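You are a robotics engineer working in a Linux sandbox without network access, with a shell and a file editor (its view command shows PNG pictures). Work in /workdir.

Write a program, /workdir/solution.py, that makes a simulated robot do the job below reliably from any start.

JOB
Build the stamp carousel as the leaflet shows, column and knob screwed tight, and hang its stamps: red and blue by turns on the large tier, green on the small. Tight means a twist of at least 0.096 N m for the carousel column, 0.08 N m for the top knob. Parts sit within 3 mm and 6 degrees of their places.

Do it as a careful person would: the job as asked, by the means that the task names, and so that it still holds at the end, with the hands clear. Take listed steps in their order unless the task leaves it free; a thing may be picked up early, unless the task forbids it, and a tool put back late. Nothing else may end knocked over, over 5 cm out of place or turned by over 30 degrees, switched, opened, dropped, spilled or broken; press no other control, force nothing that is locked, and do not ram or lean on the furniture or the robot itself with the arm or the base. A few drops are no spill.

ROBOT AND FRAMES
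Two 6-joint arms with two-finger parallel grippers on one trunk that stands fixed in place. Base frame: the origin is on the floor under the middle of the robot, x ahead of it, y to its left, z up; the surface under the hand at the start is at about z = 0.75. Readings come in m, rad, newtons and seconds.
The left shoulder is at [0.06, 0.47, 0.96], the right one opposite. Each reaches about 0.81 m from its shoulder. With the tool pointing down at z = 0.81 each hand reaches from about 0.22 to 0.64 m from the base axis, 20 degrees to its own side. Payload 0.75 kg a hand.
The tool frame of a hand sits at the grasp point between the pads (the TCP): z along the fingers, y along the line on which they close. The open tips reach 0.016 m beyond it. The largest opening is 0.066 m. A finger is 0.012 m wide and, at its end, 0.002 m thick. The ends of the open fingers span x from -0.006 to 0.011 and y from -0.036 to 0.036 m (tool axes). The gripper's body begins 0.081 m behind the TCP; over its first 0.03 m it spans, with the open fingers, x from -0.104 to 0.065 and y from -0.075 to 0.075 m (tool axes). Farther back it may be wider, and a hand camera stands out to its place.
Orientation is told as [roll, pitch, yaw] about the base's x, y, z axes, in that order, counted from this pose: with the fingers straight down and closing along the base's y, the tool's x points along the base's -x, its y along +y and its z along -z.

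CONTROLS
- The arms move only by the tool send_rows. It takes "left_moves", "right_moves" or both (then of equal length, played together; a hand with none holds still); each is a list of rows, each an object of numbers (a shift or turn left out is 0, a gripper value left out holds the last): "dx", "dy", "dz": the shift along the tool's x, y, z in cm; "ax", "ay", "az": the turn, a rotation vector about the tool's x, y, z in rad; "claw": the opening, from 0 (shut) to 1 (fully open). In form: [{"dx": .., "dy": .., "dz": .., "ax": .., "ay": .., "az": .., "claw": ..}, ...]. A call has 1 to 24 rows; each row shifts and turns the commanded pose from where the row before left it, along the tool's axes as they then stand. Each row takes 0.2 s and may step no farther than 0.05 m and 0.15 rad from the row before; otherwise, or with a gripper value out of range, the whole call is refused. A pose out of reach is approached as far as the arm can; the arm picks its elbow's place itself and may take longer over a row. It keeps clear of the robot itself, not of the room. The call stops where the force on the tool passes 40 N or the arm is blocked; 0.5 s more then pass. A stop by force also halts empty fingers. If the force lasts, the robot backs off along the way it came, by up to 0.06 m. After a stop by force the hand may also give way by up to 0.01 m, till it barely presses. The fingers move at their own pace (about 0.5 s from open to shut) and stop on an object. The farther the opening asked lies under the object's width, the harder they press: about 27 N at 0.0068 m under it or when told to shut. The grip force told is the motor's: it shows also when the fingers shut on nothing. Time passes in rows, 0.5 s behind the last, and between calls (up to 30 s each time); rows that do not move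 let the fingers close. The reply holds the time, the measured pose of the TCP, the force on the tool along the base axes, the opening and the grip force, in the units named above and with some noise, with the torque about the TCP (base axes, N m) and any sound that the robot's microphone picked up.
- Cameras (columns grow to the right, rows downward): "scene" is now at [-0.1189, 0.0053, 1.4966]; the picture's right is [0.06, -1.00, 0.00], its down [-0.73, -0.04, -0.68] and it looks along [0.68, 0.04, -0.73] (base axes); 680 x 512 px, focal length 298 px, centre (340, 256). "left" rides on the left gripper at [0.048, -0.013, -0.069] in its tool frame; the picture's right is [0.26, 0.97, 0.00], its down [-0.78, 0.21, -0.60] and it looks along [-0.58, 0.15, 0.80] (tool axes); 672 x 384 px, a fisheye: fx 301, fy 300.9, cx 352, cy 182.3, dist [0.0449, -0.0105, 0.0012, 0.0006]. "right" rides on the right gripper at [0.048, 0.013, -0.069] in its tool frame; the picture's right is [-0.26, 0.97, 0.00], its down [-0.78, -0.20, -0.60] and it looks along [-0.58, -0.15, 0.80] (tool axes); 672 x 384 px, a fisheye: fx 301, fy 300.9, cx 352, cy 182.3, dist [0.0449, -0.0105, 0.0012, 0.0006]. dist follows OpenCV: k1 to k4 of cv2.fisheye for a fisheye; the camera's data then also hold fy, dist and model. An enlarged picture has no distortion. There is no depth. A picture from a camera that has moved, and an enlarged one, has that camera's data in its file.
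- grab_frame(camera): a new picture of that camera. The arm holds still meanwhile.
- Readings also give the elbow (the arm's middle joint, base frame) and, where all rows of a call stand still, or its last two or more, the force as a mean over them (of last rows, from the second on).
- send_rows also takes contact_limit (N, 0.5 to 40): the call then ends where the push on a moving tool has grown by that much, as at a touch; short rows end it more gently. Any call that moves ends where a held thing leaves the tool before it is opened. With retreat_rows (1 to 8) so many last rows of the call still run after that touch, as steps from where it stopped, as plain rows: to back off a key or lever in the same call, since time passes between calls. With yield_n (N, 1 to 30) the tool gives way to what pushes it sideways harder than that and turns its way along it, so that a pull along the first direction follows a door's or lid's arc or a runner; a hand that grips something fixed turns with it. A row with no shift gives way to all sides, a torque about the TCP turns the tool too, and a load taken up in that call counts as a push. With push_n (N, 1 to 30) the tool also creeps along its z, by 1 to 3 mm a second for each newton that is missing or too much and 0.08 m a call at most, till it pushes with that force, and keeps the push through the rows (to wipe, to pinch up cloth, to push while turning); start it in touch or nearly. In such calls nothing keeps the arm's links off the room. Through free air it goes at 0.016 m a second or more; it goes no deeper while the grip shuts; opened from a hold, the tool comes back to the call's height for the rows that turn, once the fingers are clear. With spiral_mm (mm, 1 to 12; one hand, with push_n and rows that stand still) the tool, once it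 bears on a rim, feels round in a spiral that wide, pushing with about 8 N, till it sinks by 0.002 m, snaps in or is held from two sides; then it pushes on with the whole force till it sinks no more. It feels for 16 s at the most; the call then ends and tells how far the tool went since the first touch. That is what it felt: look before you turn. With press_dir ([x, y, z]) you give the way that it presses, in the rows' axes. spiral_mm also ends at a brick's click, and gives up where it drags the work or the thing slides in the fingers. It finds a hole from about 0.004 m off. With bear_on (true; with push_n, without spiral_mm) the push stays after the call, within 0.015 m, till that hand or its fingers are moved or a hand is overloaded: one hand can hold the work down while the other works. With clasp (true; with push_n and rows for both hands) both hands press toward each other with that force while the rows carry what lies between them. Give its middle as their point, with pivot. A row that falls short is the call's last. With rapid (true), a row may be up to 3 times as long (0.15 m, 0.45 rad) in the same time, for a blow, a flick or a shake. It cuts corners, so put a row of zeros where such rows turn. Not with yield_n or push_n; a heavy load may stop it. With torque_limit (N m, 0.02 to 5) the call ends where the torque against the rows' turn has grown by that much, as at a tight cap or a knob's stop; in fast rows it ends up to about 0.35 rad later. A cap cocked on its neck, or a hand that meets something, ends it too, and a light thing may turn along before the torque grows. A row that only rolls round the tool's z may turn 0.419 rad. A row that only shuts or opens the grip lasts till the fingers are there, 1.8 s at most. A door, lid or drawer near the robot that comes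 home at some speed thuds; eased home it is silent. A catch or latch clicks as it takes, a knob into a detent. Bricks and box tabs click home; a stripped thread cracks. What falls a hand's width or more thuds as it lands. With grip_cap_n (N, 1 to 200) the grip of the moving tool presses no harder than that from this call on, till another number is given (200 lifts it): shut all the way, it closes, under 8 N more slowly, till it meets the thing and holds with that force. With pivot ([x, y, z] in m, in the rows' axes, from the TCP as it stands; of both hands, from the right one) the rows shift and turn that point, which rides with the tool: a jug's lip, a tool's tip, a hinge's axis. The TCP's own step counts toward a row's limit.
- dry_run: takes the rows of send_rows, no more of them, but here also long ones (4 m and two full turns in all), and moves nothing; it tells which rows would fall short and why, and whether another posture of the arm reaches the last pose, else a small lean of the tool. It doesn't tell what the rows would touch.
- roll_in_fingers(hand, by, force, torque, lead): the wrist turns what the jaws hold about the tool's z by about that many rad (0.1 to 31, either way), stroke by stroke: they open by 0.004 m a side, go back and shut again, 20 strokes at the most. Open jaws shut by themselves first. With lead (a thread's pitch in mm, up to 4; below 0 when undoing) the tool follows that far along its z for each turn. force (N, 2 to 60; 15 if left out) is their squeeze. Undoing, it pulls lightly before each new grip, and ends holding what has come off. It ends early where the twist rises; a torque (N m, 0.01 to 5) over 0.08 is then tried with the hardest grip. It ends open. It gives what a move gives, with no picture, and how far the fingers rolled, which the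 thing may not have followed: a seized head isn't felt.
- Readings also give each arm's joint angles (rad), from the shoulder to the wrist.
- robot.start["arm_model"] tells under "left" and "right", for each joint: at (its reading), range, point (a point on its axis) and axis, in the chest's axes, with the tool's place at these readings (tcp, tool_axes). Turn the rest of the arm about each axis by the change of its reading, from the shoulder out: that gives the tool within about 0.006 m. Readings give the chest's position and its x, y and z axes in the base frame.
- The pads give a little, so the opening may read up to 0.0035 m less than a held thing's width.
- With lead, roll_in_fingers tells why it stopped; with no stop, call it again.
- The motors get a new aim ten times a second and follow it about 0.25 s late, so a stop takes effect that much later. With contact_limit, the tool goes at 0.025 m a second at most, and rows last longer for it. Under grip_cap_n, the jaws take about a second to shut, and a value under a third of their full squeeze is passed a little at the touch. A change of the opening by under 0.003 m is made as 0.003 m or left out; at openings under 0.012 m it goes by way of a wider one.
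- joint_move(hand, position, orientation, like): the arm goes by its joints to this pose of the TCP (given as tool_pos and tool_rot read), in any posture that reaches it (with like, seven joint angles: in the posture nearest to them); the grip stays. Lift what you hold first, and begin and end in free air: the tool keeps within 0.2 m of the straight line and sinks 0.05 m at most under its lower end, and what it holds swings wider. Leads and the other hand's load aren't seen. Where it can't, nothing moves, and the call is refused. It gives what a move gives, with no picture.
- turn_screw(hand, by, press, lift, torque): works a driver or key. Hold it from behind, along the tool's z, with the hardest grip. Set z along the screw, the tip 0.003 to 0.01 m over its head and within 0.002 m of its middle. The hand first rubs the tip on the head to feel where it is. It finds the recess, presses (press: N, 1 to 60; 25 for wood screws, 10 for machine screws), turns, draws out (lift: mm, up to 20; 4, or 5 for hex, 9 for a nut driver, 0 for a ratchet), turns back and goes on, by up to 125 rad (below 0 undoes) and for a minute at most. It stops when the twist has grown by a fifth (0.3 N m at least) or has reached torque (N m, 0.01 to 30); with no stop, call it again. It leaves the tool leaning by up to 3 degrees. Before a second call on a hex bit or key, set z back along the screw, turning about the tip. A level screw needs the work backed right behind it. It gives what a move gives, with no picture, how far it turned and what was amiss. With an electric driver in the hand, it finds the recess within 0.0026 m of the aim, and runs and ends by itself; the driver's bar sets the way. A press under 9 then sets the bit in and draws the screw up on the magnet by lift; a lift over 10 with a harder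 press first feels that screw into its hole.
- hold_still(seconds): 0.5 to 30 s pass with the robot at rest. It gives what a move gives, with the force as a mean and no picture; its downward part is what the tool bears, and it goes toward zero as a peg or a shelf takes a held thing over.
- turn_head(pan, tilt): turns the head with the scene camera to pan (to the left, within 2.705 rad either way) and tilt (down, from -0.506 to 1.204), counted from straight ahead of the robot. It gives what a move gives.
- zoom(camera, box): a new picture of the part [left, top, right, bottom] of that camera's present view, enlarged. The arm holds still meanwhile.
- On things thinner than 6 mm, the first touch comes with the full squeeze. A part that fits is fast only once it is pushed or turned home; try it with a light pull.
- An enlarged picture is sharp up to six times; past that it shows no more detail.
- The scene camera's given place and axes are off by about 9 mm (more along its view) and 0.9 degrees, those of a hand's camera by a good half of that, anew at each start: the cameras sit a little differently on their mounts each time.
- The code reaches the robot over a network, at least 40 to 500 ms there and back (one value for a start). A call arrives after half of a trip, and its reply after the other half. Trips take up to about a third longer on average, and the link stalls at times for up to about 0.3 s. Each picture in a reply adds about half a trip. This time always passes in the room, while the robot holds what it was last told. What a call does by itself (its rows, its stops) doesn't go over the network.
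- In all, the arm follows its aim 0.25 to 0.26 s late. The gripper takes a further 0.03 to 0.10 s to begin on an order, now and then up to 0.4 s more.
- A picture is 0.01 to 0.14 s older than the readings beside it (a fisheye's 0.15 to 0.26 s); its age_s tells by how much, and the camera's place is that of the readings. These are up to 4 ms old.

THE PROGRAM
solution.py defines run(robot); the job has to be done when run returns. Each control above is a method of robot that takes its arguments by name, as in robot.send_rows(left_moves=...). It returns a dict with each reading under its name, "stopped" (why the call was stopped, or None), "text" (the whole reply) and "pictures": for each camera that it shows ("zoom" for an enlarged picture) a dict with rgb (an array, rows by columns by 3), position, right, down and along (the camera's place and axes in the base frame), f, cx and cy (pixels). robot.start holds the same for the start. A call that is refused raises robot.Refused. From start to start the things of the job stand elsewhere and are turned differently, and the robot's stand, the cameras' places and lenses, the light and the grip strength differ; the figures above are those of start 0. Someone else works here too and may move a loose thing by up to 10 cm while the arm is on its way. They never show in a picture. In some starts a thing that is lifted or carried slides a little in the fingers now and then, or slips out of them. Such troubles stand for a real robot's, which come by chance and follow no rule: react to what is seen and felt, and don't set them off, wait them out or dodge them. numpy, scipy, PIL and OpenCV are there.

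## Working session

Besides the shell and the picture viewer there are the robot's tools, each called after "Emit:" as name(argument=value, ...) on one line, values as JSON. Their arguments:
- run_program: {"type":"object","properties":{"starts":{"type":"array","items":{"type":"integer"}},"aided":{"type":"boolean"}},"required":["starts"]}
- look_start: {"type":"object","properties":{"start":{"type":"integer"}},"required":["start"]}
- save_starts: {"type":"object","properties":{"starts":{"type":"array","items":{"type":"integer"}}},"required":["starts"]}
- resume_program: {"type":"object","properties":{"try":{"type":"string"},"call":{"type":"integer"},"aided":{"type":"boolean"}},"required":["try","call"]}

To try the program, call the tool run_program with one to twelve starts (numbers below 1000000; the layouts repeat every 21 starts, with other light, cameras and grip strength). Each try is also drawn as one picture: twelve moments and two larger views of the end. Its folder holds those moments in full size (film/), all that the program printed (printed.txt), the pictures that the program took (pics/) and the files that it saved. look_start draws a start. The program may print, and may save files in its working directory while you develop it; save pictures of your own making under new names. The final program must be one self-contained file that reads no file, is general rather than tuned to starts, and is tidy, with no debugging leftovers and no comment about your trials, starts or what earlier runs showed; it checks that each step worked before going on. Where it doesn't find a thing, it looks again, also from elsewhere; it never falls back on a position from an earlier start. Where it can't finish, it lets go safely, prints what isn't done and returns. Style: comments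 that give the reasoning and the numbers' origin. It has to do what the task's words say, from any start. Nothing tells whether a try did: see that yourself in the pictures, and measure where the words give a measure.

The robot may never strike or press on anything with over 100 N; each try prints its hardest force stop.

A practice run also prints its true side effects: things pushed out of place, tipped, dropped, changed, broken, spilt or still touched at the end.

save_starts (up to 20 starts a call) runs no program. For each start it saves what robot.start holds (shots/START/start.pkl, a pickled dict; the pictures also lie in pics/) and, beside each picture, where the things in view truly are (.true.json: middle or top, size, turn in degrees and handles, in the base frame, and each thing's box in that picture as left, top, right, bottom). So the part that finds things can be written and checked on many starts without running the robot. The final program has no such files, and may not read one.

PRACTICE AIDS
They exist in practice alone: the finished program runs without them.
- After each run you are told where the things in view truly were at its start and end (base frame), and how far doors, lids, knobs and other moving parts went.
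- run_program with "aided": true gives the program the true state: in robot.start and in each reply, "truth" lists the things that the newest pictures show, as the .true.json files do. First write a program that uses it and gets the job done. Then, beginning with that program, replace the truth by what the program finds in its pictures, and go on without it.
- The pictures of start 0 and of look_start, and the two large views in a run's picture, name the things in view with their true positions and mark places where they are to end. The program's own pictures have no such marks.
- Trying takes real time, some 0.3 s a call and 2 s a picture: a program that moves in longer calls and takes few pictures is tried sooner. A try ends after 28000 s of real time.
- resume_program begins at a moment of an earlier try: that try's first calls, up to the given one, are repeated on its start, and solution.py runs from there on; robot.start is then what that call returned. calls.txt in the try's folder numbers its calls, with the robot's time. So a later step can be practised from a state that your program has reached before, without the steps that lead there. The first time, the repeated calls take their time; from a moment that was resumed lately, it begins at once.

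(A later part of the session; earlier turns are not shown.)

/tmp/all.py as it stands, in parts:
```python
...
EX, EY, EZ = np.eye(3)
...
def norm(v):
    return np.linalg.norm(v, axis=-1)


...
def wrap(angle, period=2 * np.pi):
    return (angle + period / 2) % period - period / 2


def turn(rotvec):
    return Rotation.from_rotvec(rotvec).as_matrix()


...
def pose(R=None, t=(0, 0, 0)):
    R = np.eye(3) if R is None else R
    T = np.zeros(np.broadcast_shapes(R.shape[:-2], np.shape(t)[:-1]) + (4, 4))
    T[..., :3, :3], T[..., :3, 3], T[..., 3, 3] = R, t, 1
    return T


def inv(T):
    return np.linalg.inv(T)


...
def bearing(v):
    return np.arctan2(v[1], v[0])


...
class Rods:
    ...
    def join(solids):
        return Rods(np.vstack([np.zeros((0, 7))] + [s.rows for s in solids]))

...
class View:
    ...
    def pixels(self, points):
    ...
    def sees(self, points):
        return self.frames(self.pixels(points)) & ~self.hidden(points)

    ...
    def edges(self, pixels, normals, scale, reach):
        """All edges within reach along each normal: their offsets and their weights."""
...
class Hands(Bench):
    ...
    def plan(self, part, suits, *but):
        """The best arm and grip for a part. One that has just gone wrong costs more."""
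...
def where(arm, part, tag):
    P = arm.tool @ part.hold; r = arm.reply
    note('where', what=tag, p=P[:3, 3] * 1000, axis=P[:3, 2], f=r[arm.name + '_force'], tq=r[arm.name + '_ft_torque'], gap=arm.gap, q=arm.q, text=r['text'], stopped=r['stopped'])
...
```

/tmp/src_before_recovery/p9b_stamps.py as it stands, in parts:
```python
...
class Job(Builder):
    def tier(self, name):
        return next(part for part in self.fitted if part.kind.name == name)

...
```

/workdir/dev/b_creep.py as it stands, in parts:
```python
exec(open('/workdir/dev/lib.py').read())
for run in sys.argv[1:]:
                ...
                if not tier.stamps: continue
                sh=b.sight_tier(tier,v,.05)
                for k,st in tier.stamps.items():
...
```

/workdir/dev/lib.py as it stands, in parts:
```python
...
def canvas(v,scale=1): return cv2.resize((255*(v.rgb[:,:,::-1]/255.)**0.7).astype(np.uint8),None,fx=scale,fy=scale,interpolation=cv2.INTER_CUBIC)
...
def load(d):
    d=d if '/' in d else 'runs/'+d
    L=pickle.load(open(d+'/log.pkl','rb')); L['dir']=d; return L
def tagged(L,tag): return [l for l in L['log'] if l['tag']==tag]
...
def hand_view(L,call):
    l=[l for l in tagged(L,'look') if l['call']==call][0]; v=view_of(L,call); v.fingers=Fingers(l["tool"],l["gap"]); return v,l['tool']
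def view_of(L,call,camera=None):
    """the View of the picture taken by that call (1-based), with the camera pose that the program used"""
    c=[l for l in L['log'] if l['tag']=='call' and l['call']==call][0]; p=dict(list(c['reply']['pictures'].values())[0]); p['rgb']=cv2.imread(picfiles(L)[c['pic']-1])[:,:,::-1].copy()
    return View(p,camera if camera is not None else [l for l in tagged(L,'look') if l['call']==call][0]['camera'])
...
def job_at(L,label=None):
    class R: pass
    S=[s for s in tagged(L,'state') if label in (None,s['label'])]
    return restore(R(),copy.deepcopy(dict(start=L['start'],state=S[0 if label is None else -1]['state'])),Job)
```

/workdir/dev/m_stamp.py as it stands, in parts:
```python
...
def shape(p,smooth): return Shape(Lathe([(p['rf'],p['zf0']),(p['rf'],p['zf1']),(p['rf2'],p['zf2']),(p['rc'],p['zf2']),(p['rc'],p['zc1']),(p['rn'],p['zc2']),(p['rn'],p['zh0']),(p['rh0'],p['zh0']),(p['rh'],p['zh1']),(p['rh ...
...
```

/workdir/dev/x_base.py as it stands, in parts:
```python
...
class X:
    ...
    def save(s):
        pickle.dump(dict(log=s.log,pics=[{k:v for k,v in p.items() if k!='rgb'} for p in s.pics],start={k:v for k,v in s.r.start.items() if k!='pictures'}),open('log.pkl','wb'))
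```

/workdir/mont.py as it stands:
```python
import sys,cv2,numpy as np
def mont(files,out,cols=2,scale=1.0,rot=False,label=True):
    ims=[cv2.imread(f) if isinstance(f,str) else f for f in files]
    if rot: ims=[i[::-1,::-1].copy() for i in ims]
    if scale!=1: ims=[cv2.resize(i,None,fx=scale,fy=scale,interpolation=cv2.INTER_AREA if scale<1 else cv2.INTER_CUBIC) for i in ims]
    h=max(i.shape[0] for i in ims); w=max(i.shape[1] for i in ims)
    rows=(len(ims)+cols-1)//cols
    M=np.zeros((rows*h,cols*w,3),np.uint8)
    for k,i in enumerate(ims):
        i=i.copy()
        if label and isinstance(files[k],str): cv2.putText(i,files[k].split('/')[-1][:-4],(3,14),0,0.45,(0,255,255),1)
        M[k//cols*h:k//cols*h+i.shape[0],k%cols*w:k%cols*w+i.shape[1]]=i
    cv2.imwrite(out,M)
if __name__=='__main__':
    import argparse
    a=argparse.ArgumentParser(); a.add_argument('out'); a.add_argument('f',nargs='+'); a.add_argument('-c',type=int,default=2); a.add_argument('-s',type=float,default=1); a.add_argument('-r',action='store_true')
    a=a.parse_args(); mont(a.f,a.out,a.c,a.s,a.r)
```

View /tmp/a.png

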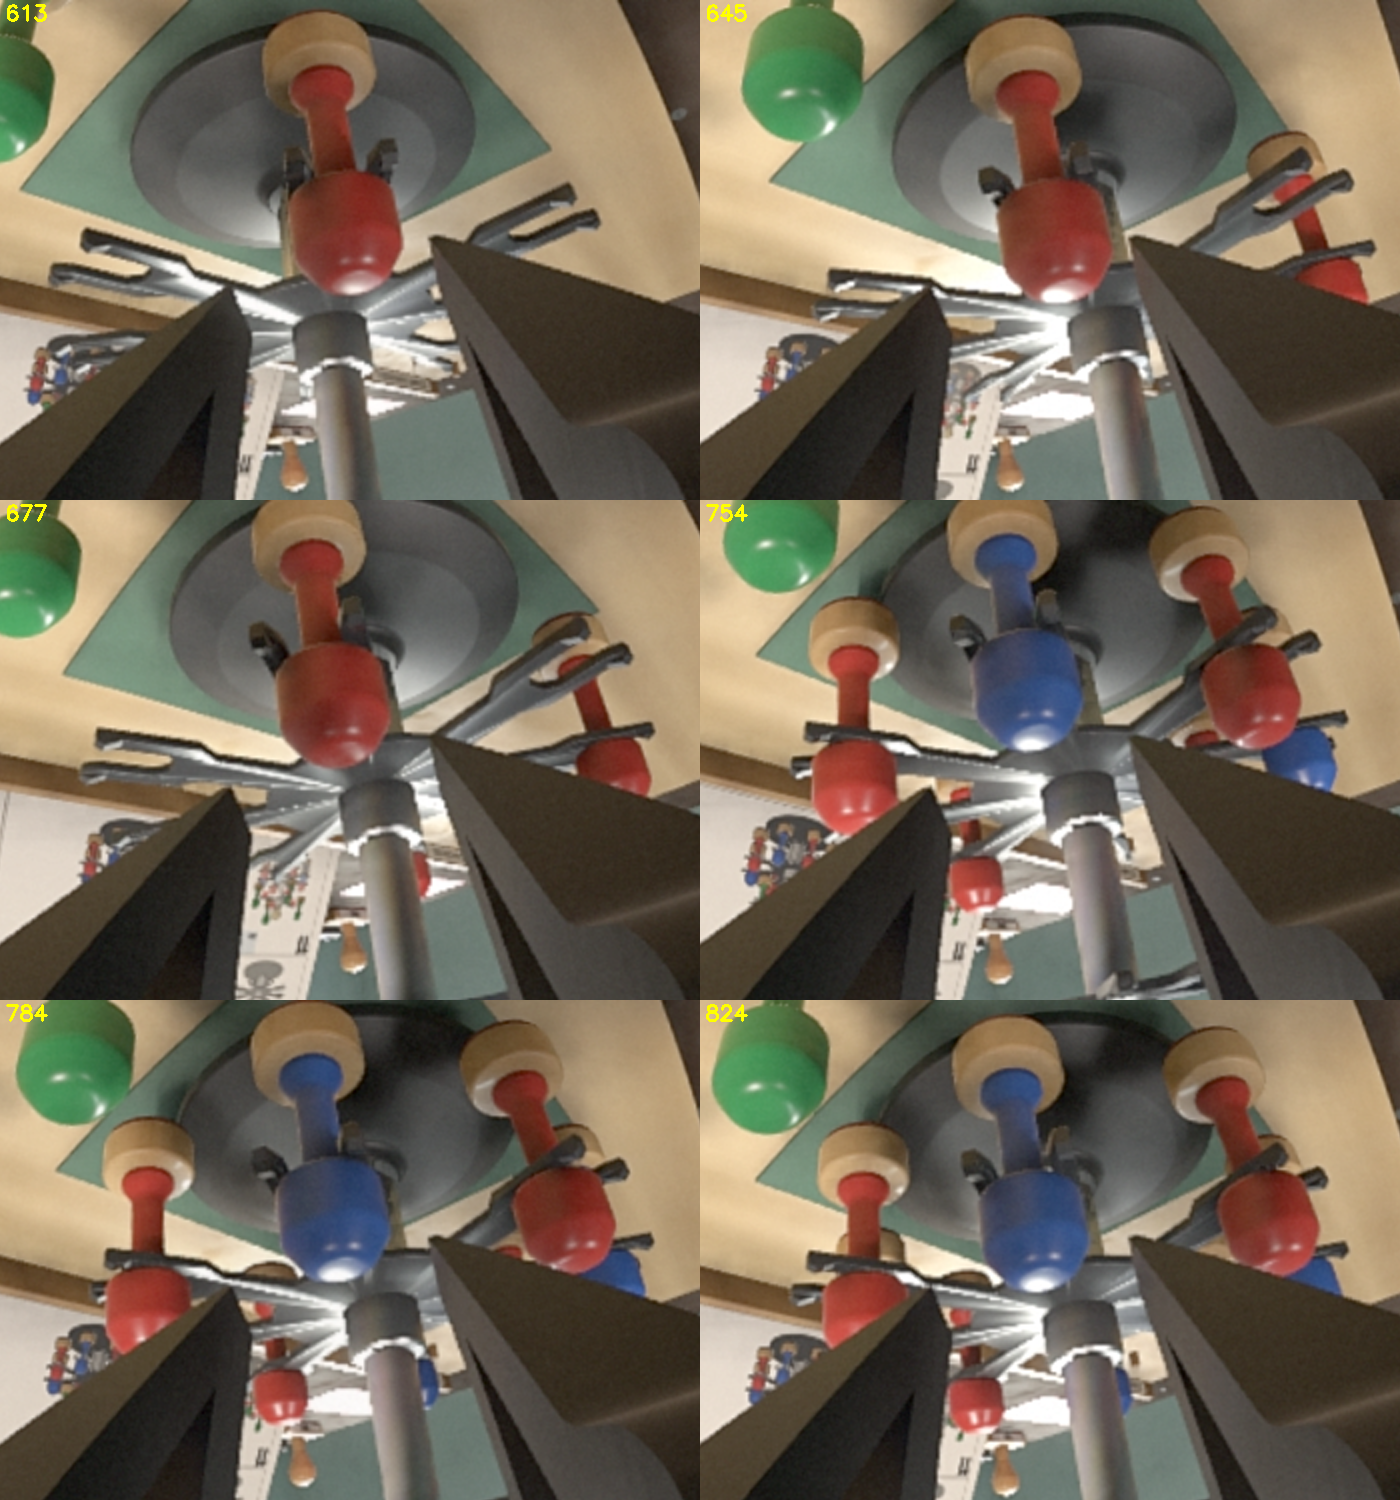

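```bash
cd /workdir && cat > /tmp/q.py <<'E'
exec(open('/workdir/dev/lib.py').read())
L=load('026_start16818'); ims=[]
v=view_of(L,866); ims.append(canvas(v)[64:448,4:676])
cs=[l['call'] for l in tagged(L,'look') if l['call']>868 and l['arm']!='scene']; print(cs)
for c in cs:
    v,T=hand_view(L,c); p=np.array([[-.14,-.14,0.]]); 
    if v.sees(p)[0]: im=canvas(v); cv2.putText(im,str(c),(5,20),0,.7,(0,255,255),2); ims.append(im); print(c,v.eye*1e3,v.pixels(p))
mont(ims[:6],'/tmp/a.png',2,1)
E
python3 /tmp/q.py
```

```text
[870, 872, 876, 879, 881, 883, 886, 889, 891, 893, 896, 898]
870 [-115.76 -171.25  194.8 ] [[423.37  58.34]]
872 [-228.64  -92.75  177.03] [[271.99 101.67]]
889 [ 55.37 239.8  195.95] [[194.59 270.44]]
```

View /tmp/a.png

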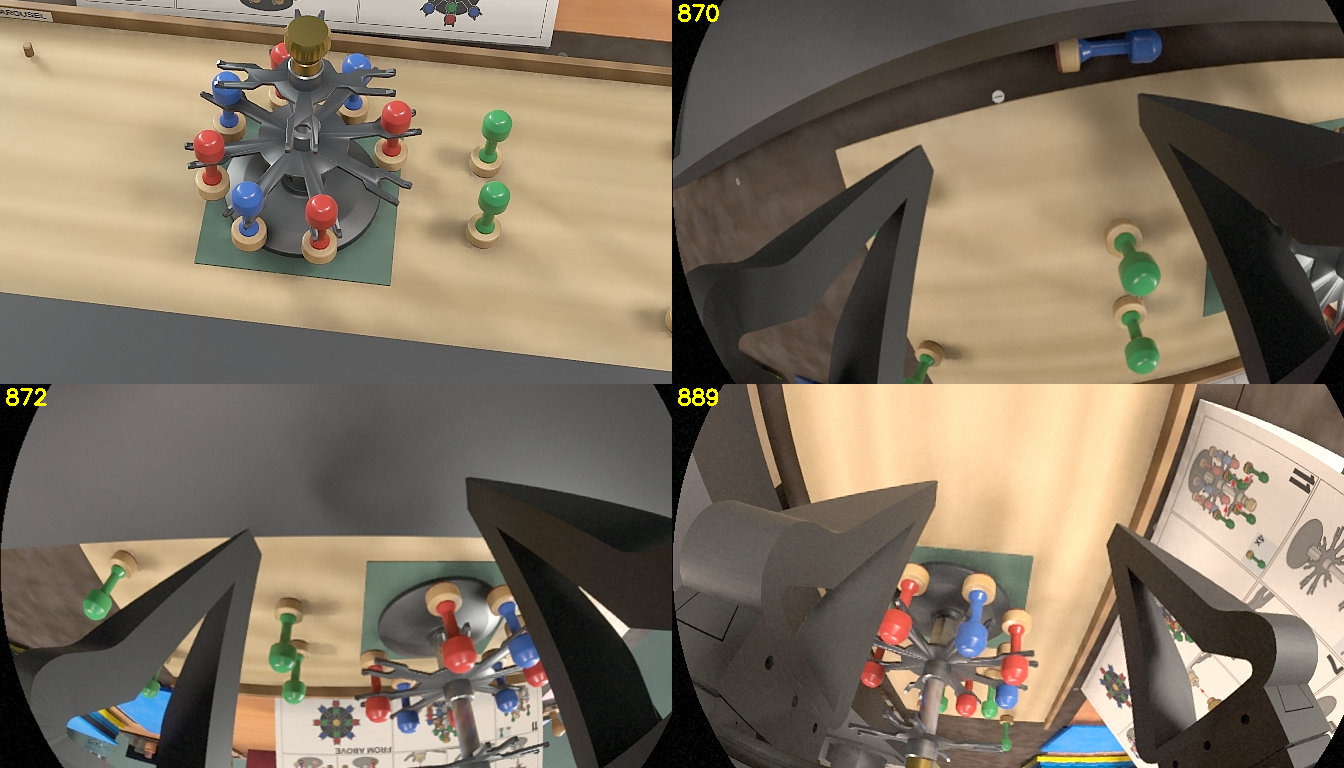

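```bash
cd /workdir && python3 dev/r.py 026_start8411 262 330 | cut -c1-160 | head -40; python3 dev/r.py 026_start8411 275 300 >/dev/null; cp /tmp/a.png /tmp/b.png; echo; python3 dev/r.py 026_start21010 925 981 | grep -v "resting \(red\|blue\)" | cut -c1-160 | head -40;  python3 dev/r.py 026_start21010 925 940 >/dev/null; python3 -c "
import cv2,numpy as np
a,b=cv2.imread('/tmp/b.png'),cv2.imread('/tmp/a.png'); w=max(a.shape[1],b.shape[1]); p=lambda x:cv2.copyMakeBorder(x,0,0,0,w-x.shape[1],0); cv2.imwrite('/tmp/c.png',np.vstack([p(a),p(b)]))"
```

```text
c263 t686 lowered [-2.3  2.1 72.1] tilt [0.1 0.1] f [-1.6  0.6 -3.4] tq [0.01, -0.05, 0.06] gap 23.5  
c266 t690 stack 0.76 0.27 [-3.4  1.3 -0.3]
c266 t690 resting large tier 0.77 0.58 grip [-4.   1.7 81.6] d [-0.6  0.4 -0.4] rot [-0.   0.   0.2]
c267 t690 STATE step3
c267 t690 plan sleeve left 1.1 lean -0
c269 t698 resting sleeve 0.81 1.00 grip [111.2 377.4  24.1] d [-0.5  0.3  0.1] rot [0. 0. 0.]
c273 t705 gripped sleeve gap 14.0 miss [-0.7  0.2  1.3]
c275 t707 held sleeve 0.71 0.88 grip [2.6 0.2 9.5] d [ 0.3  0.2 -0.2] rot [-0.  -0.5 -0. ]
c277 t712 held sleeve 0.80 0.87 grip [ 2.5  0.4 10. ] d [-0.1  0.1  0.4] rot [0.  0.2 0. ]
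c277 t712 stack 0.78 0.41 [-4.2  2.7  0.2]
c279 t715 held sleeve 0.82 0.88 grip [2.5 0.4 9.9] d [ 0.   0.  -0.1] rot [-0.1 -0.1 -0. ]
c279 t715 stack 0.78 0.39 [-3.9  2.4  0.3]
c281 t720 sink 3 r1.5 [-0.8  0.8 -3.1]
c282 t723 sink 3 r2.5 [-2.6  0.1  1.4]
c288 t733 lowered [-2.4  2.7 91.4] tilt [ 0.3 -0.2] f [-1.6  2.   0.6] tq [-0.05, 0.01, 0.0] gap 14.0  
c291 t737 stack 0.78 0.36 [-3.5  2.5 -0.3]
c291 t737 resting sleeve 0.79 0.37 grip [ -3.4   2.6 129.6] d [0.1 0.1 4.6] rot [0. 0. 0.]
c291 t737 TROUBLE Trouble("the sleeve isn't on its seat")['step', 'build', 'thread', 'check_seat', 'lose']
c298 t747 board 0.88 at [-0.1  0.1 -0.1]
c299 t747 stack 0.69 0.68 [-4.   2.6 -0.2]
c299 t747 resting large tier 0.81 0.98 grip [-4.4  2.6 81.9] d [-1.   0.1 -0.1] rot [ 0.  -0.  -0.1]
c299 t747 resting sleeve 0.92 0.63 grip [ -3.6   2.7 124.1] d [-0.1  0.2 -0.9] rot [0. 0. 0.]
c299 t747 STATE stock299
c299 t747 plan small tier left 0.9 lean -0
c301 t770 resting small tier 0.79 0.81 grip [ 81.4 138.   11.1] d [ 0.5 -0.3  0.1] rot [0.  0.  0.1]
c304 t777 gripped small tier gap 22.3 miss [-0.9  0.3  0.2]
c306 t779 held small tier 0.80 0.72 grip [ 1.8  0.4 10.7] d [-0.4  0.4 -0.1] rot [ 0.1  0.  -0.1]
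c308 t785 held small tier 0.75 0.71 grip [ 1.7  0.4 10.7] d [-0. -0. -0.] rot [-0.   0.2 -0. ]
c308 t785 stack 0.73 0.14 [-3.6  1.7  0.1]
c310 t788 held small tier 0.76 0.71 grip [ 1.7  0.4 10.7] d [-0.  0.  0.] rot [ 0.  -0.4  0. ]
c310 t788 stack 0.73 0.14 [-3.8  1.7  0.1]
c320 t805 sink 17 r1.5 [-1.   1.  -3.2]
c321 t808 sink 17 r2.5 [-0.4  0.4 -4.1]
c322 t813 sink 17 r3.5 [-0.8 -0.7 -0.5]
c324 t816 lowered [ -2.7   2.3 140.4] tilt [-0.1  0. ] f [ 1.8 -1.1 -1.2] tq [0.01, 0.03, -0.01] gap 21.9  
c327 t820 stack 0.68 0.31 [-3.7  1.8  0.2]
c327 t820 resting small tier 0.74 0.78 grip [ -3.8   2.1 150.7] d [-0.1  0.3  0.7] rot [-0.   0.   7.4]
c328 t820 STATE step5
c328 t820 plan bush left 1.6 lean -20

c927 t2250 gripped green stamp gap 20.3 miss [-0.4 -0.1 -0.2]
c929 t2252 held green stamp 0.78 0.88 grip [ 1.2  0.3 11.3] d [-0.7  0.3  0.2] rot [-0.3  0.8  0.1]
c931 t2256 held green stamp 0.77 0.89 grip [ 1.2  0.4 11.1] d [ 0.   0.1 -0.2] rot [-0.1  0.2  0. ]
c931 t2256 resting small tier 0.65 0.49 grip [  5.1   3.1 150.1] d [3.7 1.6 0.1] rot [-0.   0.   2.2]
c936 t2267 in fork, miss [ 2.2 -0.1  0.1]
c939 t2270 resting small tier 0.57 0.54 grip [  1.9   4.1 150.3] d [0.5 2.6 0.3] rot [ 0.  -0.  -5.5]
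c939 t2270 resting green stamp 0.31 1.00 grip [-34.   30.4 151.1] d [-0.2  0.6 -0.2] rot [-1.8 -1.5 -0. ]
c939 t2270 TROUBLE Trouble("the green stamp doesn't hang in its fork")['step', 'hang', 'lose']
c945 t2278 board 0.88 at [ 0.3  0.  -0.2]
c946 t2278 stack 0.77 0.52 [ 1.4  2.  -0.4]
c946 t2278 resting large tier 0.73 0.89 grip [ 2.2  2.4 81.6] d [ 0.8  0.8 -0.4] rot [ 0. -0. -0.]
c946 t2278 resting small tier 0.73 0.93 grip [  1.7   1.9 150.1] d [0.3 0.3 0.1] rot [-0.   0.   2.8]
c946 t2278 resting large tier 0.73 0.89 grip [ 2.   2.3 81.8] d [ 0.6  0.8 -0.2] rot [-0.  0.  0.]
c946 t2278 resting large tier 0.73 0.89 grip [ 2.2  2.4 81.6] d [ 0.8  0.8 -0.4] rot [ 0. -0. -0.]
c946 t2278 resting small tier 0.72 0.93 grip [  1.7   1.9 150.1] d [0.3 0.3 0.1] rot [-0.  0.  0.]
c946 t2278 resting green stamp 0.87 1.00 grip [ 38.4 -22.2 150.9] d [-0.3 -0.2 -0.2] rot [-0.3 -0.  -0. ]
c946 t2278 resting green stamp 0.76 0.84 grip [ 27.1  39.9 151.4] d [1.5 1.1 0.3] rot [-0.2 -0.1 -0. ]
c946 t2278 resting green stamp 0.42 1.00 grip [-21.6 -34.3 151.1] d [0.5 0.8 0. ] rot [-1.8  0.9 -0. ]
c946 t2278 resting green stamp 0.93 1.00 grip [-34.5  25.6 151.3] d [ 0.8 -0.1  0.1] rot [ 0.1  0.1 -0. ]
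c946 t2278 STATE stock946
c946 t2278 plan green stamp right 1.3 lean 42
c946 t2278 fork 0 aside 0.11 cost 0.60
c949 t2296 resting green stamp 0.89 0.46 grip [  29.6 -376.    43.4] d [-0.9  1.3 -0.1] rot [0. 0. 0.]
c951 t2300 gripped green stamp gap 20.3 miss [0.4 0.8 0.1]
c953 t2302 held green stamp 0.78 0.87 grip [ 0.7 -0.4 11.2] d [-0.3 -0.4 -0.2] rot [-0.3  2.6  0.3]
c955 t2307 held green stamp 0.76 0.86 grip [ 0.7 -0.4 11. ] d [-0.  -0.  -0.1] rot [-0.1  0.2  0.1]
c955 t2307 resting small tier 0.77 0.68 grip [  2.5   2.6 149.9] d [ 1.1  1.1 -0.1] rot [ 0.  -0.  -0.2]
c960 t2318 in fork, miss [ 0.3  0.  -0.7]
c963 t2322 resting small tier 0.78 0.68 grip [  2.5   4.3 149.8] d [ 1.1  2.8 -0.2] rot [-0.   0.   0.3]
c963 t2322 resting green stamp 0.83 0.93 grip [-20.7 -32.6 150.8] d [ 0.6  0.1 -0. ] rot [-0.2  0.1 -0. ]
c963 t2322 out -0.4
c963 t2322 STATE step19
c967 t2337 pushed small tier by -0.75 of -0.75 with right cost 0.70
c968 t2337 resting large tier 0.80 0.43 grip [ 2.   2.4 81.8] d [ 0.6  0.8 -0.2] rot [ 0.  -0.  -0.7]
c968 t2337 resting small tier 0.82 0.29 grip [  3.3   2.2 149.8] d [ 1.9  0.7 -0.2] rot [-0.   0.   3.4]
c971 t2348 pushed small tier by -0.14 of -0.14 with right cost 0.64
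c972 t2348 resting large tier 0.81 0.35 grip [ 2.   2.4 81.9] d [ 0.6  0.8 -0.1] rot [ 0.  -0.  -0.1]
c972 t2348 resting small tier 0.84 0.23 grip [  3.4   2.2 149.8] d [ 2.   0.7 -0.2] rot [-0.   0.   4.6]
c972 t2348 STATE step19
c980 t2362 board 0.88 at [ 0.3  0.  -0.2]
```

View /tmp/c.png

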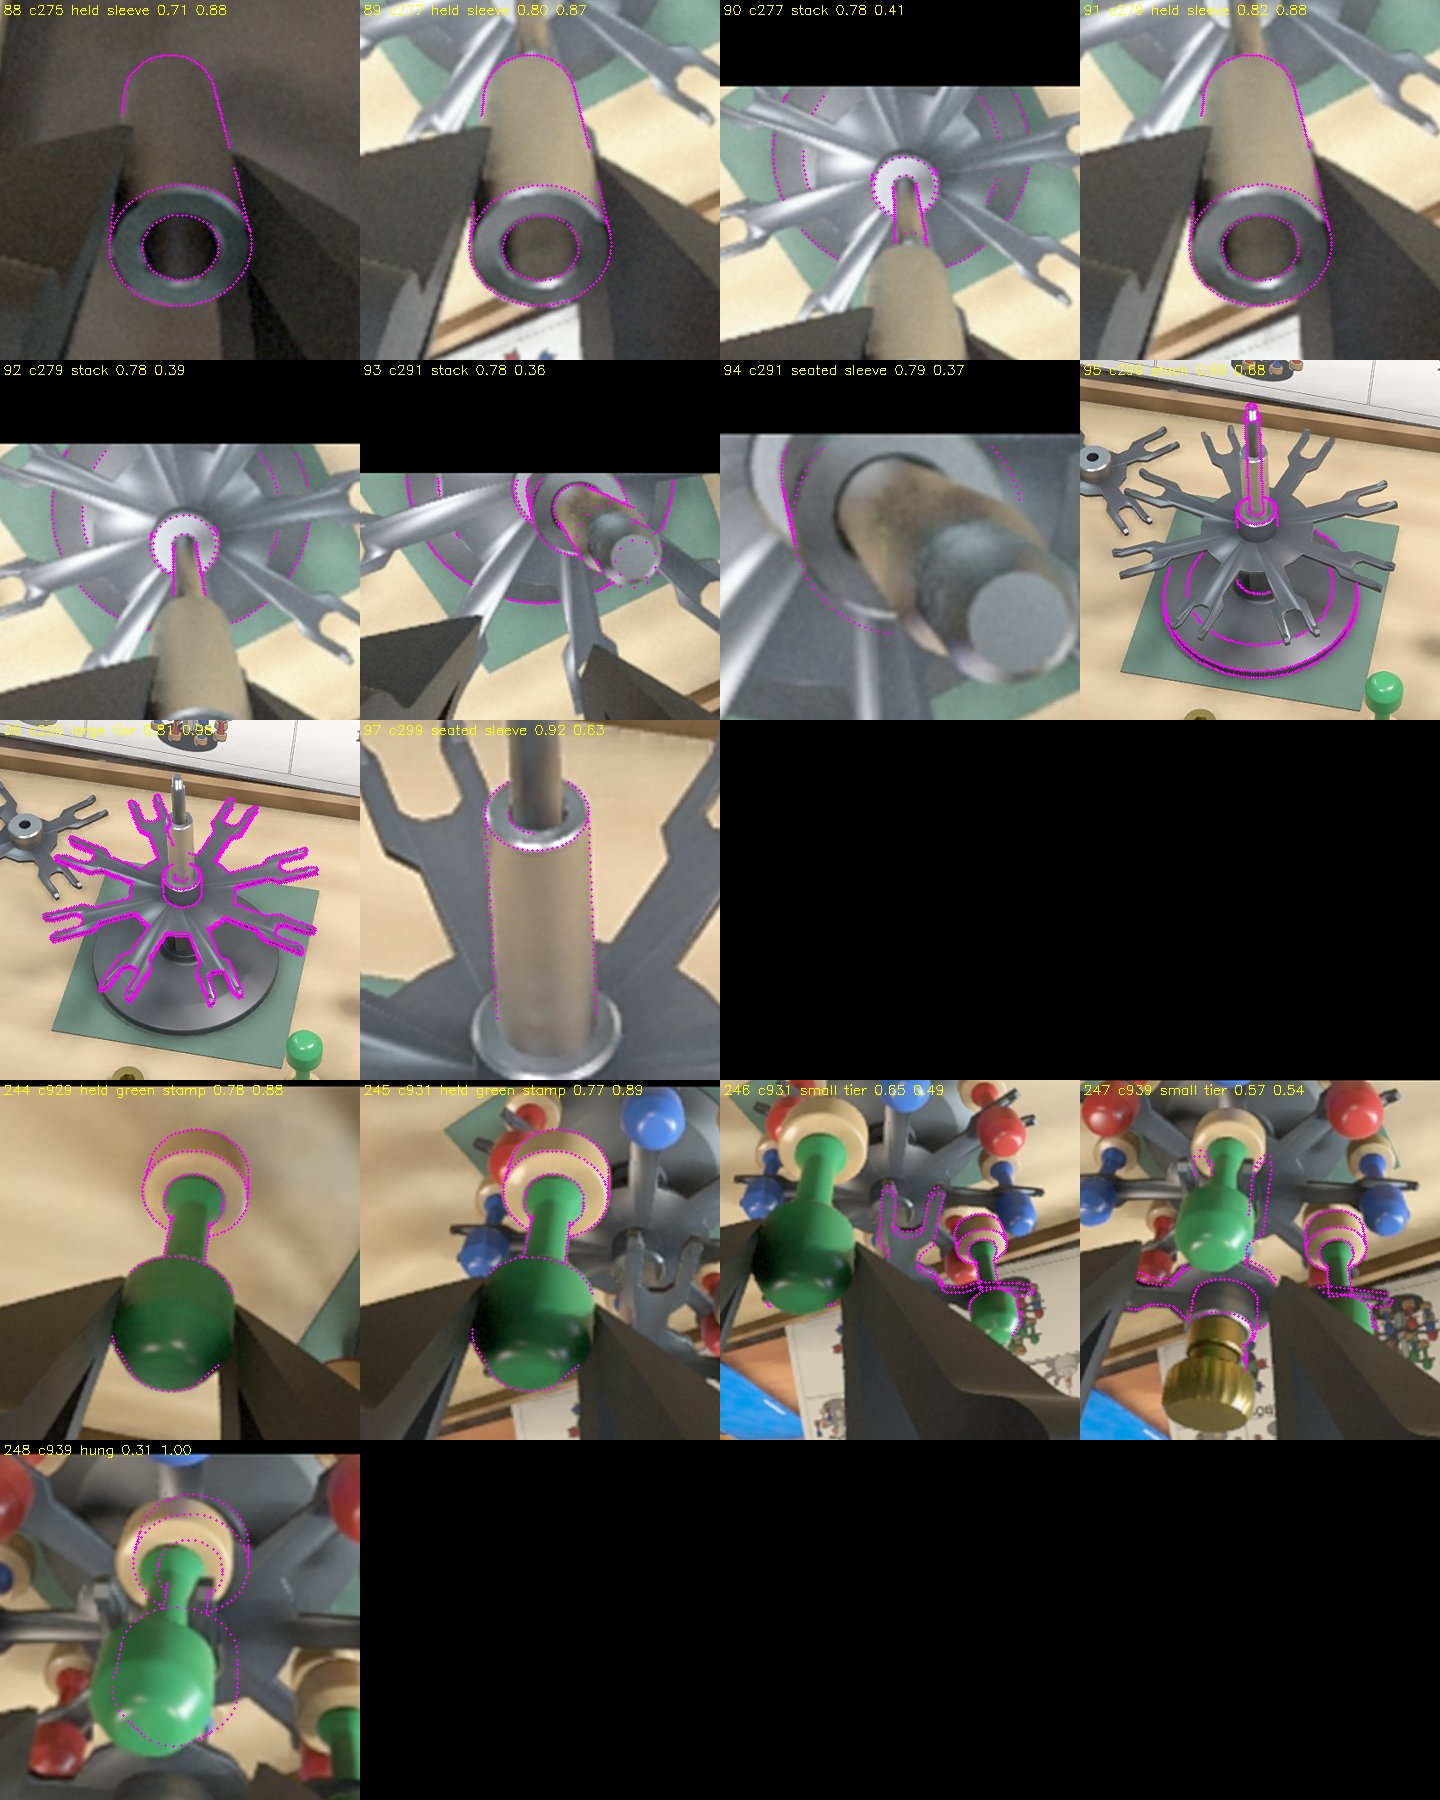

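```bash
cd /workdir && cat > dev/b_seat.py <<'E'
exec(open('/workdir/dev/lib.py').read())
import io,contextlib
with contextlib.redirect_stdout(io.StringIO()): import t026,t023
np.set_printoptions(precision=1,suppress=True,linewidth=220)
ROWS=[]
for run,D in (('023',t023.D),('026',t026.D)):
  for s,(c,P,*_) in D.items():
    L=load(f'{run}_start{s}'); S=tagged(L,'state')[-1]; b=job_at(L,S['label'])
    P=np.array(P)*1e3; c=np.array(c)*1e3; R=np.r_[[70]*8,[44]*(len(P)-8)]
    for _ in range(5):
        d=P-c; r=np.linalg.norm(d,axis=1); e=r-R; w=1/(1+(e/1.)**2)
        c=c+np.linalg.lstsq(d/r[:,None]*w[:,None],e*w,rcond=None)[0]
    ang=np.arctan2(d[:,1],d[:,0]); log=L['log']; fork=None
    for i,l in enumerate(log):
        if l['tag']=='plan': plan=l
        if l['tag']=='say' and l['text'].startswith('fork '): fork=int(l['text'].split()[1]); first=True
        if l['tag']=='resting' and 'tier' in l['name']: tier=l
        if l['tag']=='held': held=l
        if l['tag']=='say' and l['text'].startswith('in fork') and first:
            first=False; g='small' in tier['name']; per=np.pi/2 if g else np.pi/4
            x=(tier['now'][:3,:3]@turn(fork*per*EZ))[:,0]
            sh=(tier['now']-tier['was'])[:3,3]@x*1e3
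            miss=np.array(l['text'].split('[')[1].split(']')[0].split(),float)
            outs=[]
            for m in log[i:]:
                if m['tag']=='say' and m['text'].startswith('out '): outs.append(float(m['text'][4:]))
                if m['tag']=='state': break
            st=b.stack[4 if g else 2].stamps.get(fork)
            a=bearing(inv(b.base)[:3,:3]@st.pose[:3,0]); k=np.argmin(np.abs(wrap(ang-a))+10*((R<50)!=g))
            if len(outs)==1 and abs(wrap(ang[k]-a))<.3: ROWS.append((int(run),s,g,plan['arm']=='left',sh,-miss@x,outs[0],e[k],miss[2],tier['score'],np.degrees(np.arctan2(-plan['hold'][0,2],-plan['hold'][2,2]))))
A=np.array(ROWS,float); np.save('/tmp/seat.npy',A); print(len(A))
print('run start green left shift short out TRUE missz score lean')
print(A[A[:,7]>1.1][np.argsort(-A[A[:,7]>1.1][:,7])])
for run in (23,26):
    B=A[A[:,0]==run]; print(run,'mean',B[:,4:8].mean(0),'sd',B[:,4:8].std(0)); X=np.c_[np.ones(len(B)),B[:,4:6]]; print('  T~',np.linalg.lstsq(X,B[:,7],rcond=None)[0].round(2).tolist(), 'corr',np.corrcoef(B[:,4:8].T)[3].round(2).tolist())
E
python3 dev/b_seat.py
```

```text
266
run start green left shift short out TRUE missz score lean
[[   26.  10514.      0.      0.      1.5     0.9     1.4     3.4     0.5     0.7    36. ]
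 [   23.     34.      0.      0.      1.6     2.      1.7     2.5     0.3     0.8    20. ]
 [   23.     29.      1.      0.      0.5     0.6     0.5     2.4     0.7     0.7    30. ]
 [   26.  10514.      0.      0.      2.      0.1     0.4     2.2    -2.3     0.6    36. ]
 [   23.     37.      0.      0.     -0.1     0.3     0.9     2.     -0.5     0.7    30. ]
 [   23.     37.      0.      0.     -0.4     1.1    -0.3     2.      0.9     0.7    30. ]
 [   23.     51.      1.      0.     -0.2     2.4     0.8     1.9     1.1     0.7    20. ]
 [   26.  18900.      0.      0.     -3.      0.3     1.2     1.9    -0.7     0.7    30. ]
 [   23.     23.      0.      1.      0.9     0.5     0.1     1.8    -0.6     0.7    30. ]
 [   26.   8411.      0.      0.     -0.4     1.4     0.3     1.8     1.4     0.7    30. ]
 [   26.  14717.      0.      0.      0.8     1.7     0.8     1.6     1.2     0.7    36. ]
 [   23.     37.      0.      0.     -0.1     1.7     0.2     1.6     0.3     0.7    30. ]
 [   26.   4204.      1.      0.      1.2     0.6     0.7     1.6    -1.8     0.7    30. ]
 [   26.   8411.      1.      0.      0.3     0.7     0.      1.5     0.4     0.7    36. ]
 [   26.  21010.      1.      1.      0.      1.9     0.9     1.5     2.1     0.8    20. ]
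 [   26.  14717.      0.      0.      0.6     1.7    -0.3     1.4    -1.1     0.6    36. ]
 [   26.  18900.      0.      0.      0.2     0.2     0.2     1.4    -2.6     0.7    30. ]
 [   26.     20.      0.      1.     -1.9     1.8     1.5     1.2    -0.7     0.8    20. ]
 [   23.     45.      1.      0.     -0.3     1.3     0.2     1.2    -1.      0.7    30. ]
 [   23.     51.      0.      0.     -0.6     0.1    -0.      1.2    -0.7     0.7    20. ]
 [   26.  10514.      0.      0.      1.8    -0.4     1.4     1.2    -2.5     0.7    36. ]
 [   23.     54.      0.      0.      0.7     0.3     0.5     1.2    -0.      0.7    50. ]
 [   23.     54.      0.      0.     -0.4     1.1     0.1     1.1     0.2     0.7    20. ]]
23 mean [-0.5  0.6 -0.1 -0. ] sd [1.  0.7 0.4 0.7]
  T~ [-0.01, 0.21, 0.21] corr [0.25, 0.12, 0.44, 1.0]
26 mean [-0.5  0.6 -0.3  0. ] sd [1.1 0.7 0.7 0.7]
  T~ [0.07, 0.21, 0.14] corr [0.29, 0.07, 0.45, 1.0]
```

```bash
cd /workdir && python3 - <<'E'
import numpy as np
np.set_printoptions(precision=2,suppress=True,linewidth=200)
A=np.load('/tmp/seat.npy'); T=A[:,7]
way=np.where(A[:,0]==26,-1.5,-1.0)
import re
print(open('/workdir/dev/src_023/p9b_stamps.py').read().split('WAY_IN = ')[1].split('\n')[0])
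def bins(name,x,edges):
    print(name,' '.join(f"[{a},{b}) n{m.sum()} {T[m].mean():.2f}±{T[m].std():.2f} >1:{(T[m]>1.05).mean():.2f} |" for a,b in zip(edges,edges[1:]) if (m:=(x>=a)&(x<b)).any()))
bins('pos',A[:,4]+A[:,5]+way,[-9,-3,-2.2,-1.5,-.7,0,9])
bins('shift',A[:,4],[-9,-2,-1,0,1,9]); bins('short',A[:,5],[-9,0,.5,1,1.5,9]); bins('missz',A[:,8],[-9,-2,-1,0,1,9])
bins('lean',A[:,10],[-99,15,25,33,39,55,99]); bins('left',A[:,3],[0,1,2]); bins('green',A[:,2],[0,1,2]); bins('out',A[:,6],[-9,-1,-.5,0,.5,1,9])
E
```

```text
np.array([(35, 0, 8), (-1, 0, 8), (-1, 0, 1)]) * MM
pos [-9,-3) n9 0.05±0.67 >1:0.11 | [-3,-2.2) n37 -0.22±0.38 >1:0.00 | [-2.2,-1.5) n63 -0.18±0.46 >1:0.02 | [-1.5,-0.7) n71 -0.11±0.56 >1:0.04 | [-0.7,0) n43 0.18±0.70 >1:0.14 | [0,9) n43 0.55±1.03 >1:0.30 |
shift [-9,-2) n18 -0.07±0.55 >1:0.06 | [-2,-1) n61 -0.15±0.48 >1:0.02 | [-1,0) n113 -0.06±0.63 >1:0.07 | [0,1) n57 0.15±0.74 >1:0.14 | [1,9) n17 0.74±1.17 >1:0.35 |
short [-9,0) n54 -0.14±0.52 >1:0.04 | [0,0.5) n73 -0.01±0.63 >1:0.08 | [0.5,1) n71 0.05±0.75 >1:0.07 | [1,1.5) n36 0.17±0.64 >1:0.11 | [1.5,9) n32 0.09±0.97 >1:0.22 |
missz [-9,-2) n27 -0.00±0.67 >1:0.11 | [-2,-1) n31 -0.03±0.61 >1:0.06 | [-1,0) n66 -0.00±0.68 >1:0.09 | [0,1) n89 0.02±0.80 >1:0.10 | [1,9) n53 0.06±0.61 >1:0.08 |
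lean [15,25) n104 -0.08±0.65 >1:0.06 | [25,33) n102 0.06±0.70 >1:0.11 | [33,39) n39 0.21±0.88 >1:0.15 | [39,55) n20 -0.07±0.42 >1:0.05 | [55,99) n1 -0.42±0.00 >1:0.00 |
left [0,1) n214 0.05±0.72 >1:0.10 | [1,2) n52 -0.11±0.61 >1:0.06 |
green [0,1) n179 0.04±0.71 >1:0.09 | [1,2) n87 -0.04±0.68 >1:0.08 |
out [-9,-1) n17 -0.24±0.38 >1:0.00 | [-1,-0.5) n28 -0.28±0.33 >1:0.00 | [-0.5,0) n108 -0.15±0.52 >1:0.03 | [0,0.5) n88 0.11±0.67 >1:0.10 | [0.5,1) n18 0.64±1.02 >1:0.39 | [1,9) n7 1.50±1.10 >1:0.71 |
```

```bash
cd /workdir && sed -i 's/                sh=b.sight_tier(tier,v,.05)/                try: sh=b.sight_tier(tier,v,.05)\n                except Trouble: continue/' dev/b_creep.py && (python3 dev/b_creep.py 026_start14717 023_start37 > /tmp/o1 2>&1 &  python3 dev/b_creep.py 023_start34 026_start8411 > /tmp/o2 2>&1; wait); cat /tmp/o1 /tmp/o2 | cut -c1-200; grep -n "STAMP = " -B3 -A8 src/p*.py | head -40
```

```text
026_start14717
c591  r5: 0.8  <-  out 0.3 large tier by -1.52 l
c621  r5: 0.7 r7: 0.8  <-  out -0.3 large tier by -1.59 l
c656  r5: 0.3 r7: 0.9 r1:   .  <-  out -2.2 large tier by 2.40 l
c702  r5:-0.6 r7:   . r1:-0.3 r3: 0.6 b6: 2.3  <-  out 1.4 out 0.8 large tier by 1.55 l
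c732  r5:   . r7: 0.5 r1:-0.7 r3:-0.1 b6:   . b4:   .  <-  out -0.3 large tier by 1.55 l
c761  r5:-0.4 r7: 0.5 r1:-0.5 r3:   . b6: 2.2 b4: 0.7 b2:-0.1  <-  out -0.6 large tier by 1.61 l
c829  r5:-0.5 r7: 0.6 r1:-0.3 r3:   . b6: 1.9 b4: 0.8 b2: 0.2 b0:-0.3 g2: 0.1 g3:-0.3  <-  out 0.1 out 0.3 out -1.1 small tier by 2.29 l
c853  r5:-0.6 r7: 0.5 r1:-0.2 r3:   . b6: 1.8 b4:   . b2: 0.3 b0:-0.3 g2: 0.2 g3: 0.0 g1:   .  <-  out -0.4 small tier by -2.40 l
c876  r5:-0.7 r7: 0.4 r1:-0.2 r3:   . b6: 1.7 b4:   . b2:   . b0:-0.3 g2: 1.1 g3: 0.2 g1:   . g0: 0.2  <-  out 0.6 small tier by 0.14 r
c885  r5:-0.8 r7: 0.5 r1:-0.1 r3:   . b6: 1.7 b4:   . b2:   . b0:-0.2 g2: 0.9 g3: 0.2 g1:   . g0: 0.4  <- 
023_start37
c599  r5: 1.4 r3:-0.4  <-  out 0.2 out -0.7 large tier by -1.49 l
c625  r5: 1.8 r3:   . r7:-0.1  <-  out -0.2 large tier by -1.60 r
c696   <-  out -0.1 out 0.4 out 0.8 large tier by 2.35 l
c722  r5: 0.6 r3:-1.3 r7:   . r1:-0.1 b0: 1.4 b2: 0.8 b6: 1.2  <-  out -0.3 large tier by 1.57 r
c800  r5: 0.1 r3:-0.7 r7:   . r1: 0.5 b0:   . b2: 1.5 b6: 0.6 b4: 0.9 g1: 0.2 g2: 0.1 g0:   .  <-  out 0.9 out -0.2 out -0.2 out 0.3 small tier by -2.40 l
c823  r5: 0.3 r3:-0.8 r7:   . r1: 0.3 b0:   . b2: 1.2 b6:   . b4: 1.1 g1: 2.0 g2: 0.3 g0:   . g3: 0.1  <-  out 0.2 small tier by 0.41 r
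c827  r5: 0.4 r3:-0.9 r7:   . r1: 0.2 b0:   . b2: 1.1 b6:   . b4: 0.8 g1: 1.1 g2:-0.3 g0:   . g3: 0.4  <-  small tier by 0.08 r
c836  r5: 0.3 r3:-0.9 r7:   . r1: 0.2 b0:   . b2: 1.2 b6:   . b4: 1.1 g1: 1.0 g2:-0.3 g0:   . g3: 0.4  <- 
023_start34
c657   <-  TROUBLE Trouble('the left arm was stoppe TROUBLE Trouble('the left arm was stoppe TROUBLE Trouble('the left arm was stoppe out -0.2 large tier by -1.35 r
c688  r4:-0.6 r6:-0.6  <-  out -0.3 large tier by -1.60 l
c723  r4:-0.2 r6:-0.5 r0: 0.1  <-  out 0.0 large tier by -1.58 l
c791  r4:-1.2 r6:-0.3 r0:   . r2: 2.8 b3:-0.2 b1:-0.6  <-  out 1.7 out -0.4 out -0.4 large tier by -2.33 l
c820  r4: 0.0 r6:-1.3 r0: 0.2 r2:   . b3:   . b1:-0.4 b5:-0.4  <-  out 0.0 large tier by -1.56 l
c863  r4:-0.1 r6:-1.0 r0: 0.2 r2:   . b3:   . b1:   . b5:-0.1 b7:-1.2  <-  out 0.1 out -0.1 small tier by -1.42 r
c889  r4:-0.0 r6:-1.0 r0: 0.2 r2:   . b3:   . b1:   . b5:-0.1 b7:-1.1  <-  out -0.3 small tier by -1.53 r
c917  r4:-0.1 r6:-0.9 r0: 0.3 r2:   . b3:   . b1:-0.3 b5:-0.2 b7:-1.0  <-  out -0.4 small tier by -1.54 r
c938  r4:-0.1 r6:-1.0 r0: 0.4 r2:   . b3:   . b1:   . b5:-0.2 b7:-1.0 g0:   . g1:-0.1 g2:-0.8 g3:-0.3  <-  out 0.2 small tier by 0.67 r
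c942  r4:-0.0 r6:-1.0 r0: 0.3 r2:   . b3:   . b1:   . b5:-0.1 b7:-1.1 g0:   . g1:-0.3 g2:-0.1 g3:   .  <-  small tier by -0.08 r
c946  r4:-0.1 r6:-1.0 r0: 0.3 r2:   . b3:   . b1:   . b5:-0.2 b7:-1.0 g0:   . g1:-0.1 g2:-0.8 g3:-0.5  <-  small tier by 0.05 r
c950  r4:-0.1 r6:-1.0 r0: 0.4 r2:   . b3:   . b1:   . b5:-0.2 b7:-1.0 g0:   . g1:-0.5 g2: 0.2 g3:   .  <-  small tier by -0.05 r
c959  r4:-0.0 r6:-1.0 r0: 0.3 r2:   . b3:   . b1:   . b5:-0.2 b7:-1.1 g0:   . g1:-0.3 g2:-0.8 g3:-0.2  <- 
026_start8411
c623  r5: 1.3  <-  TROUBLE Trouble("the sleeve isn't on its out 0.3 large tier by 1.36 r
c676   <-  out -1.3 large tier by 1.62 l
c707   <-  out 0.4 large tier by 1.58 l
c729   <-  out -0.4 large tier by -0.78 r
c758   <-  out 0.5 large tier by 1.57 l
c802  r5:   . r3:-0.3 r1: 0.8 r7:   . b0: 0.1 b6:   .  <-  out -0.5 large tier by 1.61 l
c841  r5:   . r3:   . r1: 0.6 r7: 0.3 b0: 0.3 b6:   . b4:   .  <-  out 2.0 out -0.3 large tier by 1.59 l
c944  r5:   . r3:-0.1 r1: 0.4 r7: 0.2 b0: 0.1 b6:   . b4:-0.2 b2: 0.2 g3: 0.7 g1: 0.3 g0:-0.1  <-  out -0.3 out 2.8 out -1.2 out 0.0 out -1.8 small tier by -2.18 l
c974  r5:   . r3:-0.2 r1: 0.3 r7: 0.2 b0: 0.1 b6:   . b4:   . b2: 0.2 g3:   . g1: 1.1 g0: 0.0 g2: 0.2  <-  out -0.4 small tier by 0.70 r
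c978  r5:   . r3:-0.2 r1: 0.2 r7: 0.2 b0: 0.0 b6:   . b4:   . b2: 0.2 g3:   . g1: 0.9 g0: 0.0 g2: 0.1  <-  small tier by 0.11 r
c987  r5:   . r3:-0.1 r1: 0.2 r7: 0.2 b0:-0.0 b6:   . b4:   . b2: 0.3 g3:   . g1: 0.9 g0: 0.0 g2: 0.2  <- 
src/p2_shapes.py-154-BUSH = Shape(Lathe([(9.7, 0), (9.7, 10)], bore=4.25))
src/p2_shapes.py-155-SLEEVE = Shape(Lathe([(8, 0), (8, 50)], bore=4.3, rims=2))      # its sides mirror the table
src/p2_shapes.py-156-KNOB = Shape(Lathe([(3, 0), (8.1, 0), (8.1, 5.5), (14.8, 9.3), (14.8, 17.7), (13, 22)], smooth=(4,)))
src/p2_shapes.py:157:STAMP = Shape(Lathe([(12.9, 1.5), (12.9, 12.4), (11.7, 13.5), (7.1, 13.5), (7.1, 16), (4.4, 21.5),
src/p2_shapes.py-158-                     (4.4, 46.5), (10, 46.5), (10.9, 47.5), (10.9, 58.5), (6.3, 65.2), (2, 65.5)],
src/p2_shapes.py-159-                    smooth=(2, 4, 5, 7, 8, 9, 10, 11)))
src/p2_shapes.py-160-LARGE_TIER = tier_shape(forks=8, seat=70, disc=33, height=19)
src/p2_shapes.py-161-SMALL_TIER = tier_shape(forks=4, seat=44, disc=21, height=17)
src/p2_shapes.py-162-
src/p2_shapes.py-163-# A finger's cross-sections from its tip back: z, least and most x, and inner and outer y
src/p2_shapes.py-164-# counted from the gap's edge.
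src/p2_shapes.py-165-FINGER = np.array([(16, -3, 8, 0, 2), (-20, -16, 15, 3.5, 18), (-45, -25, 25, 7.5, 28),
```

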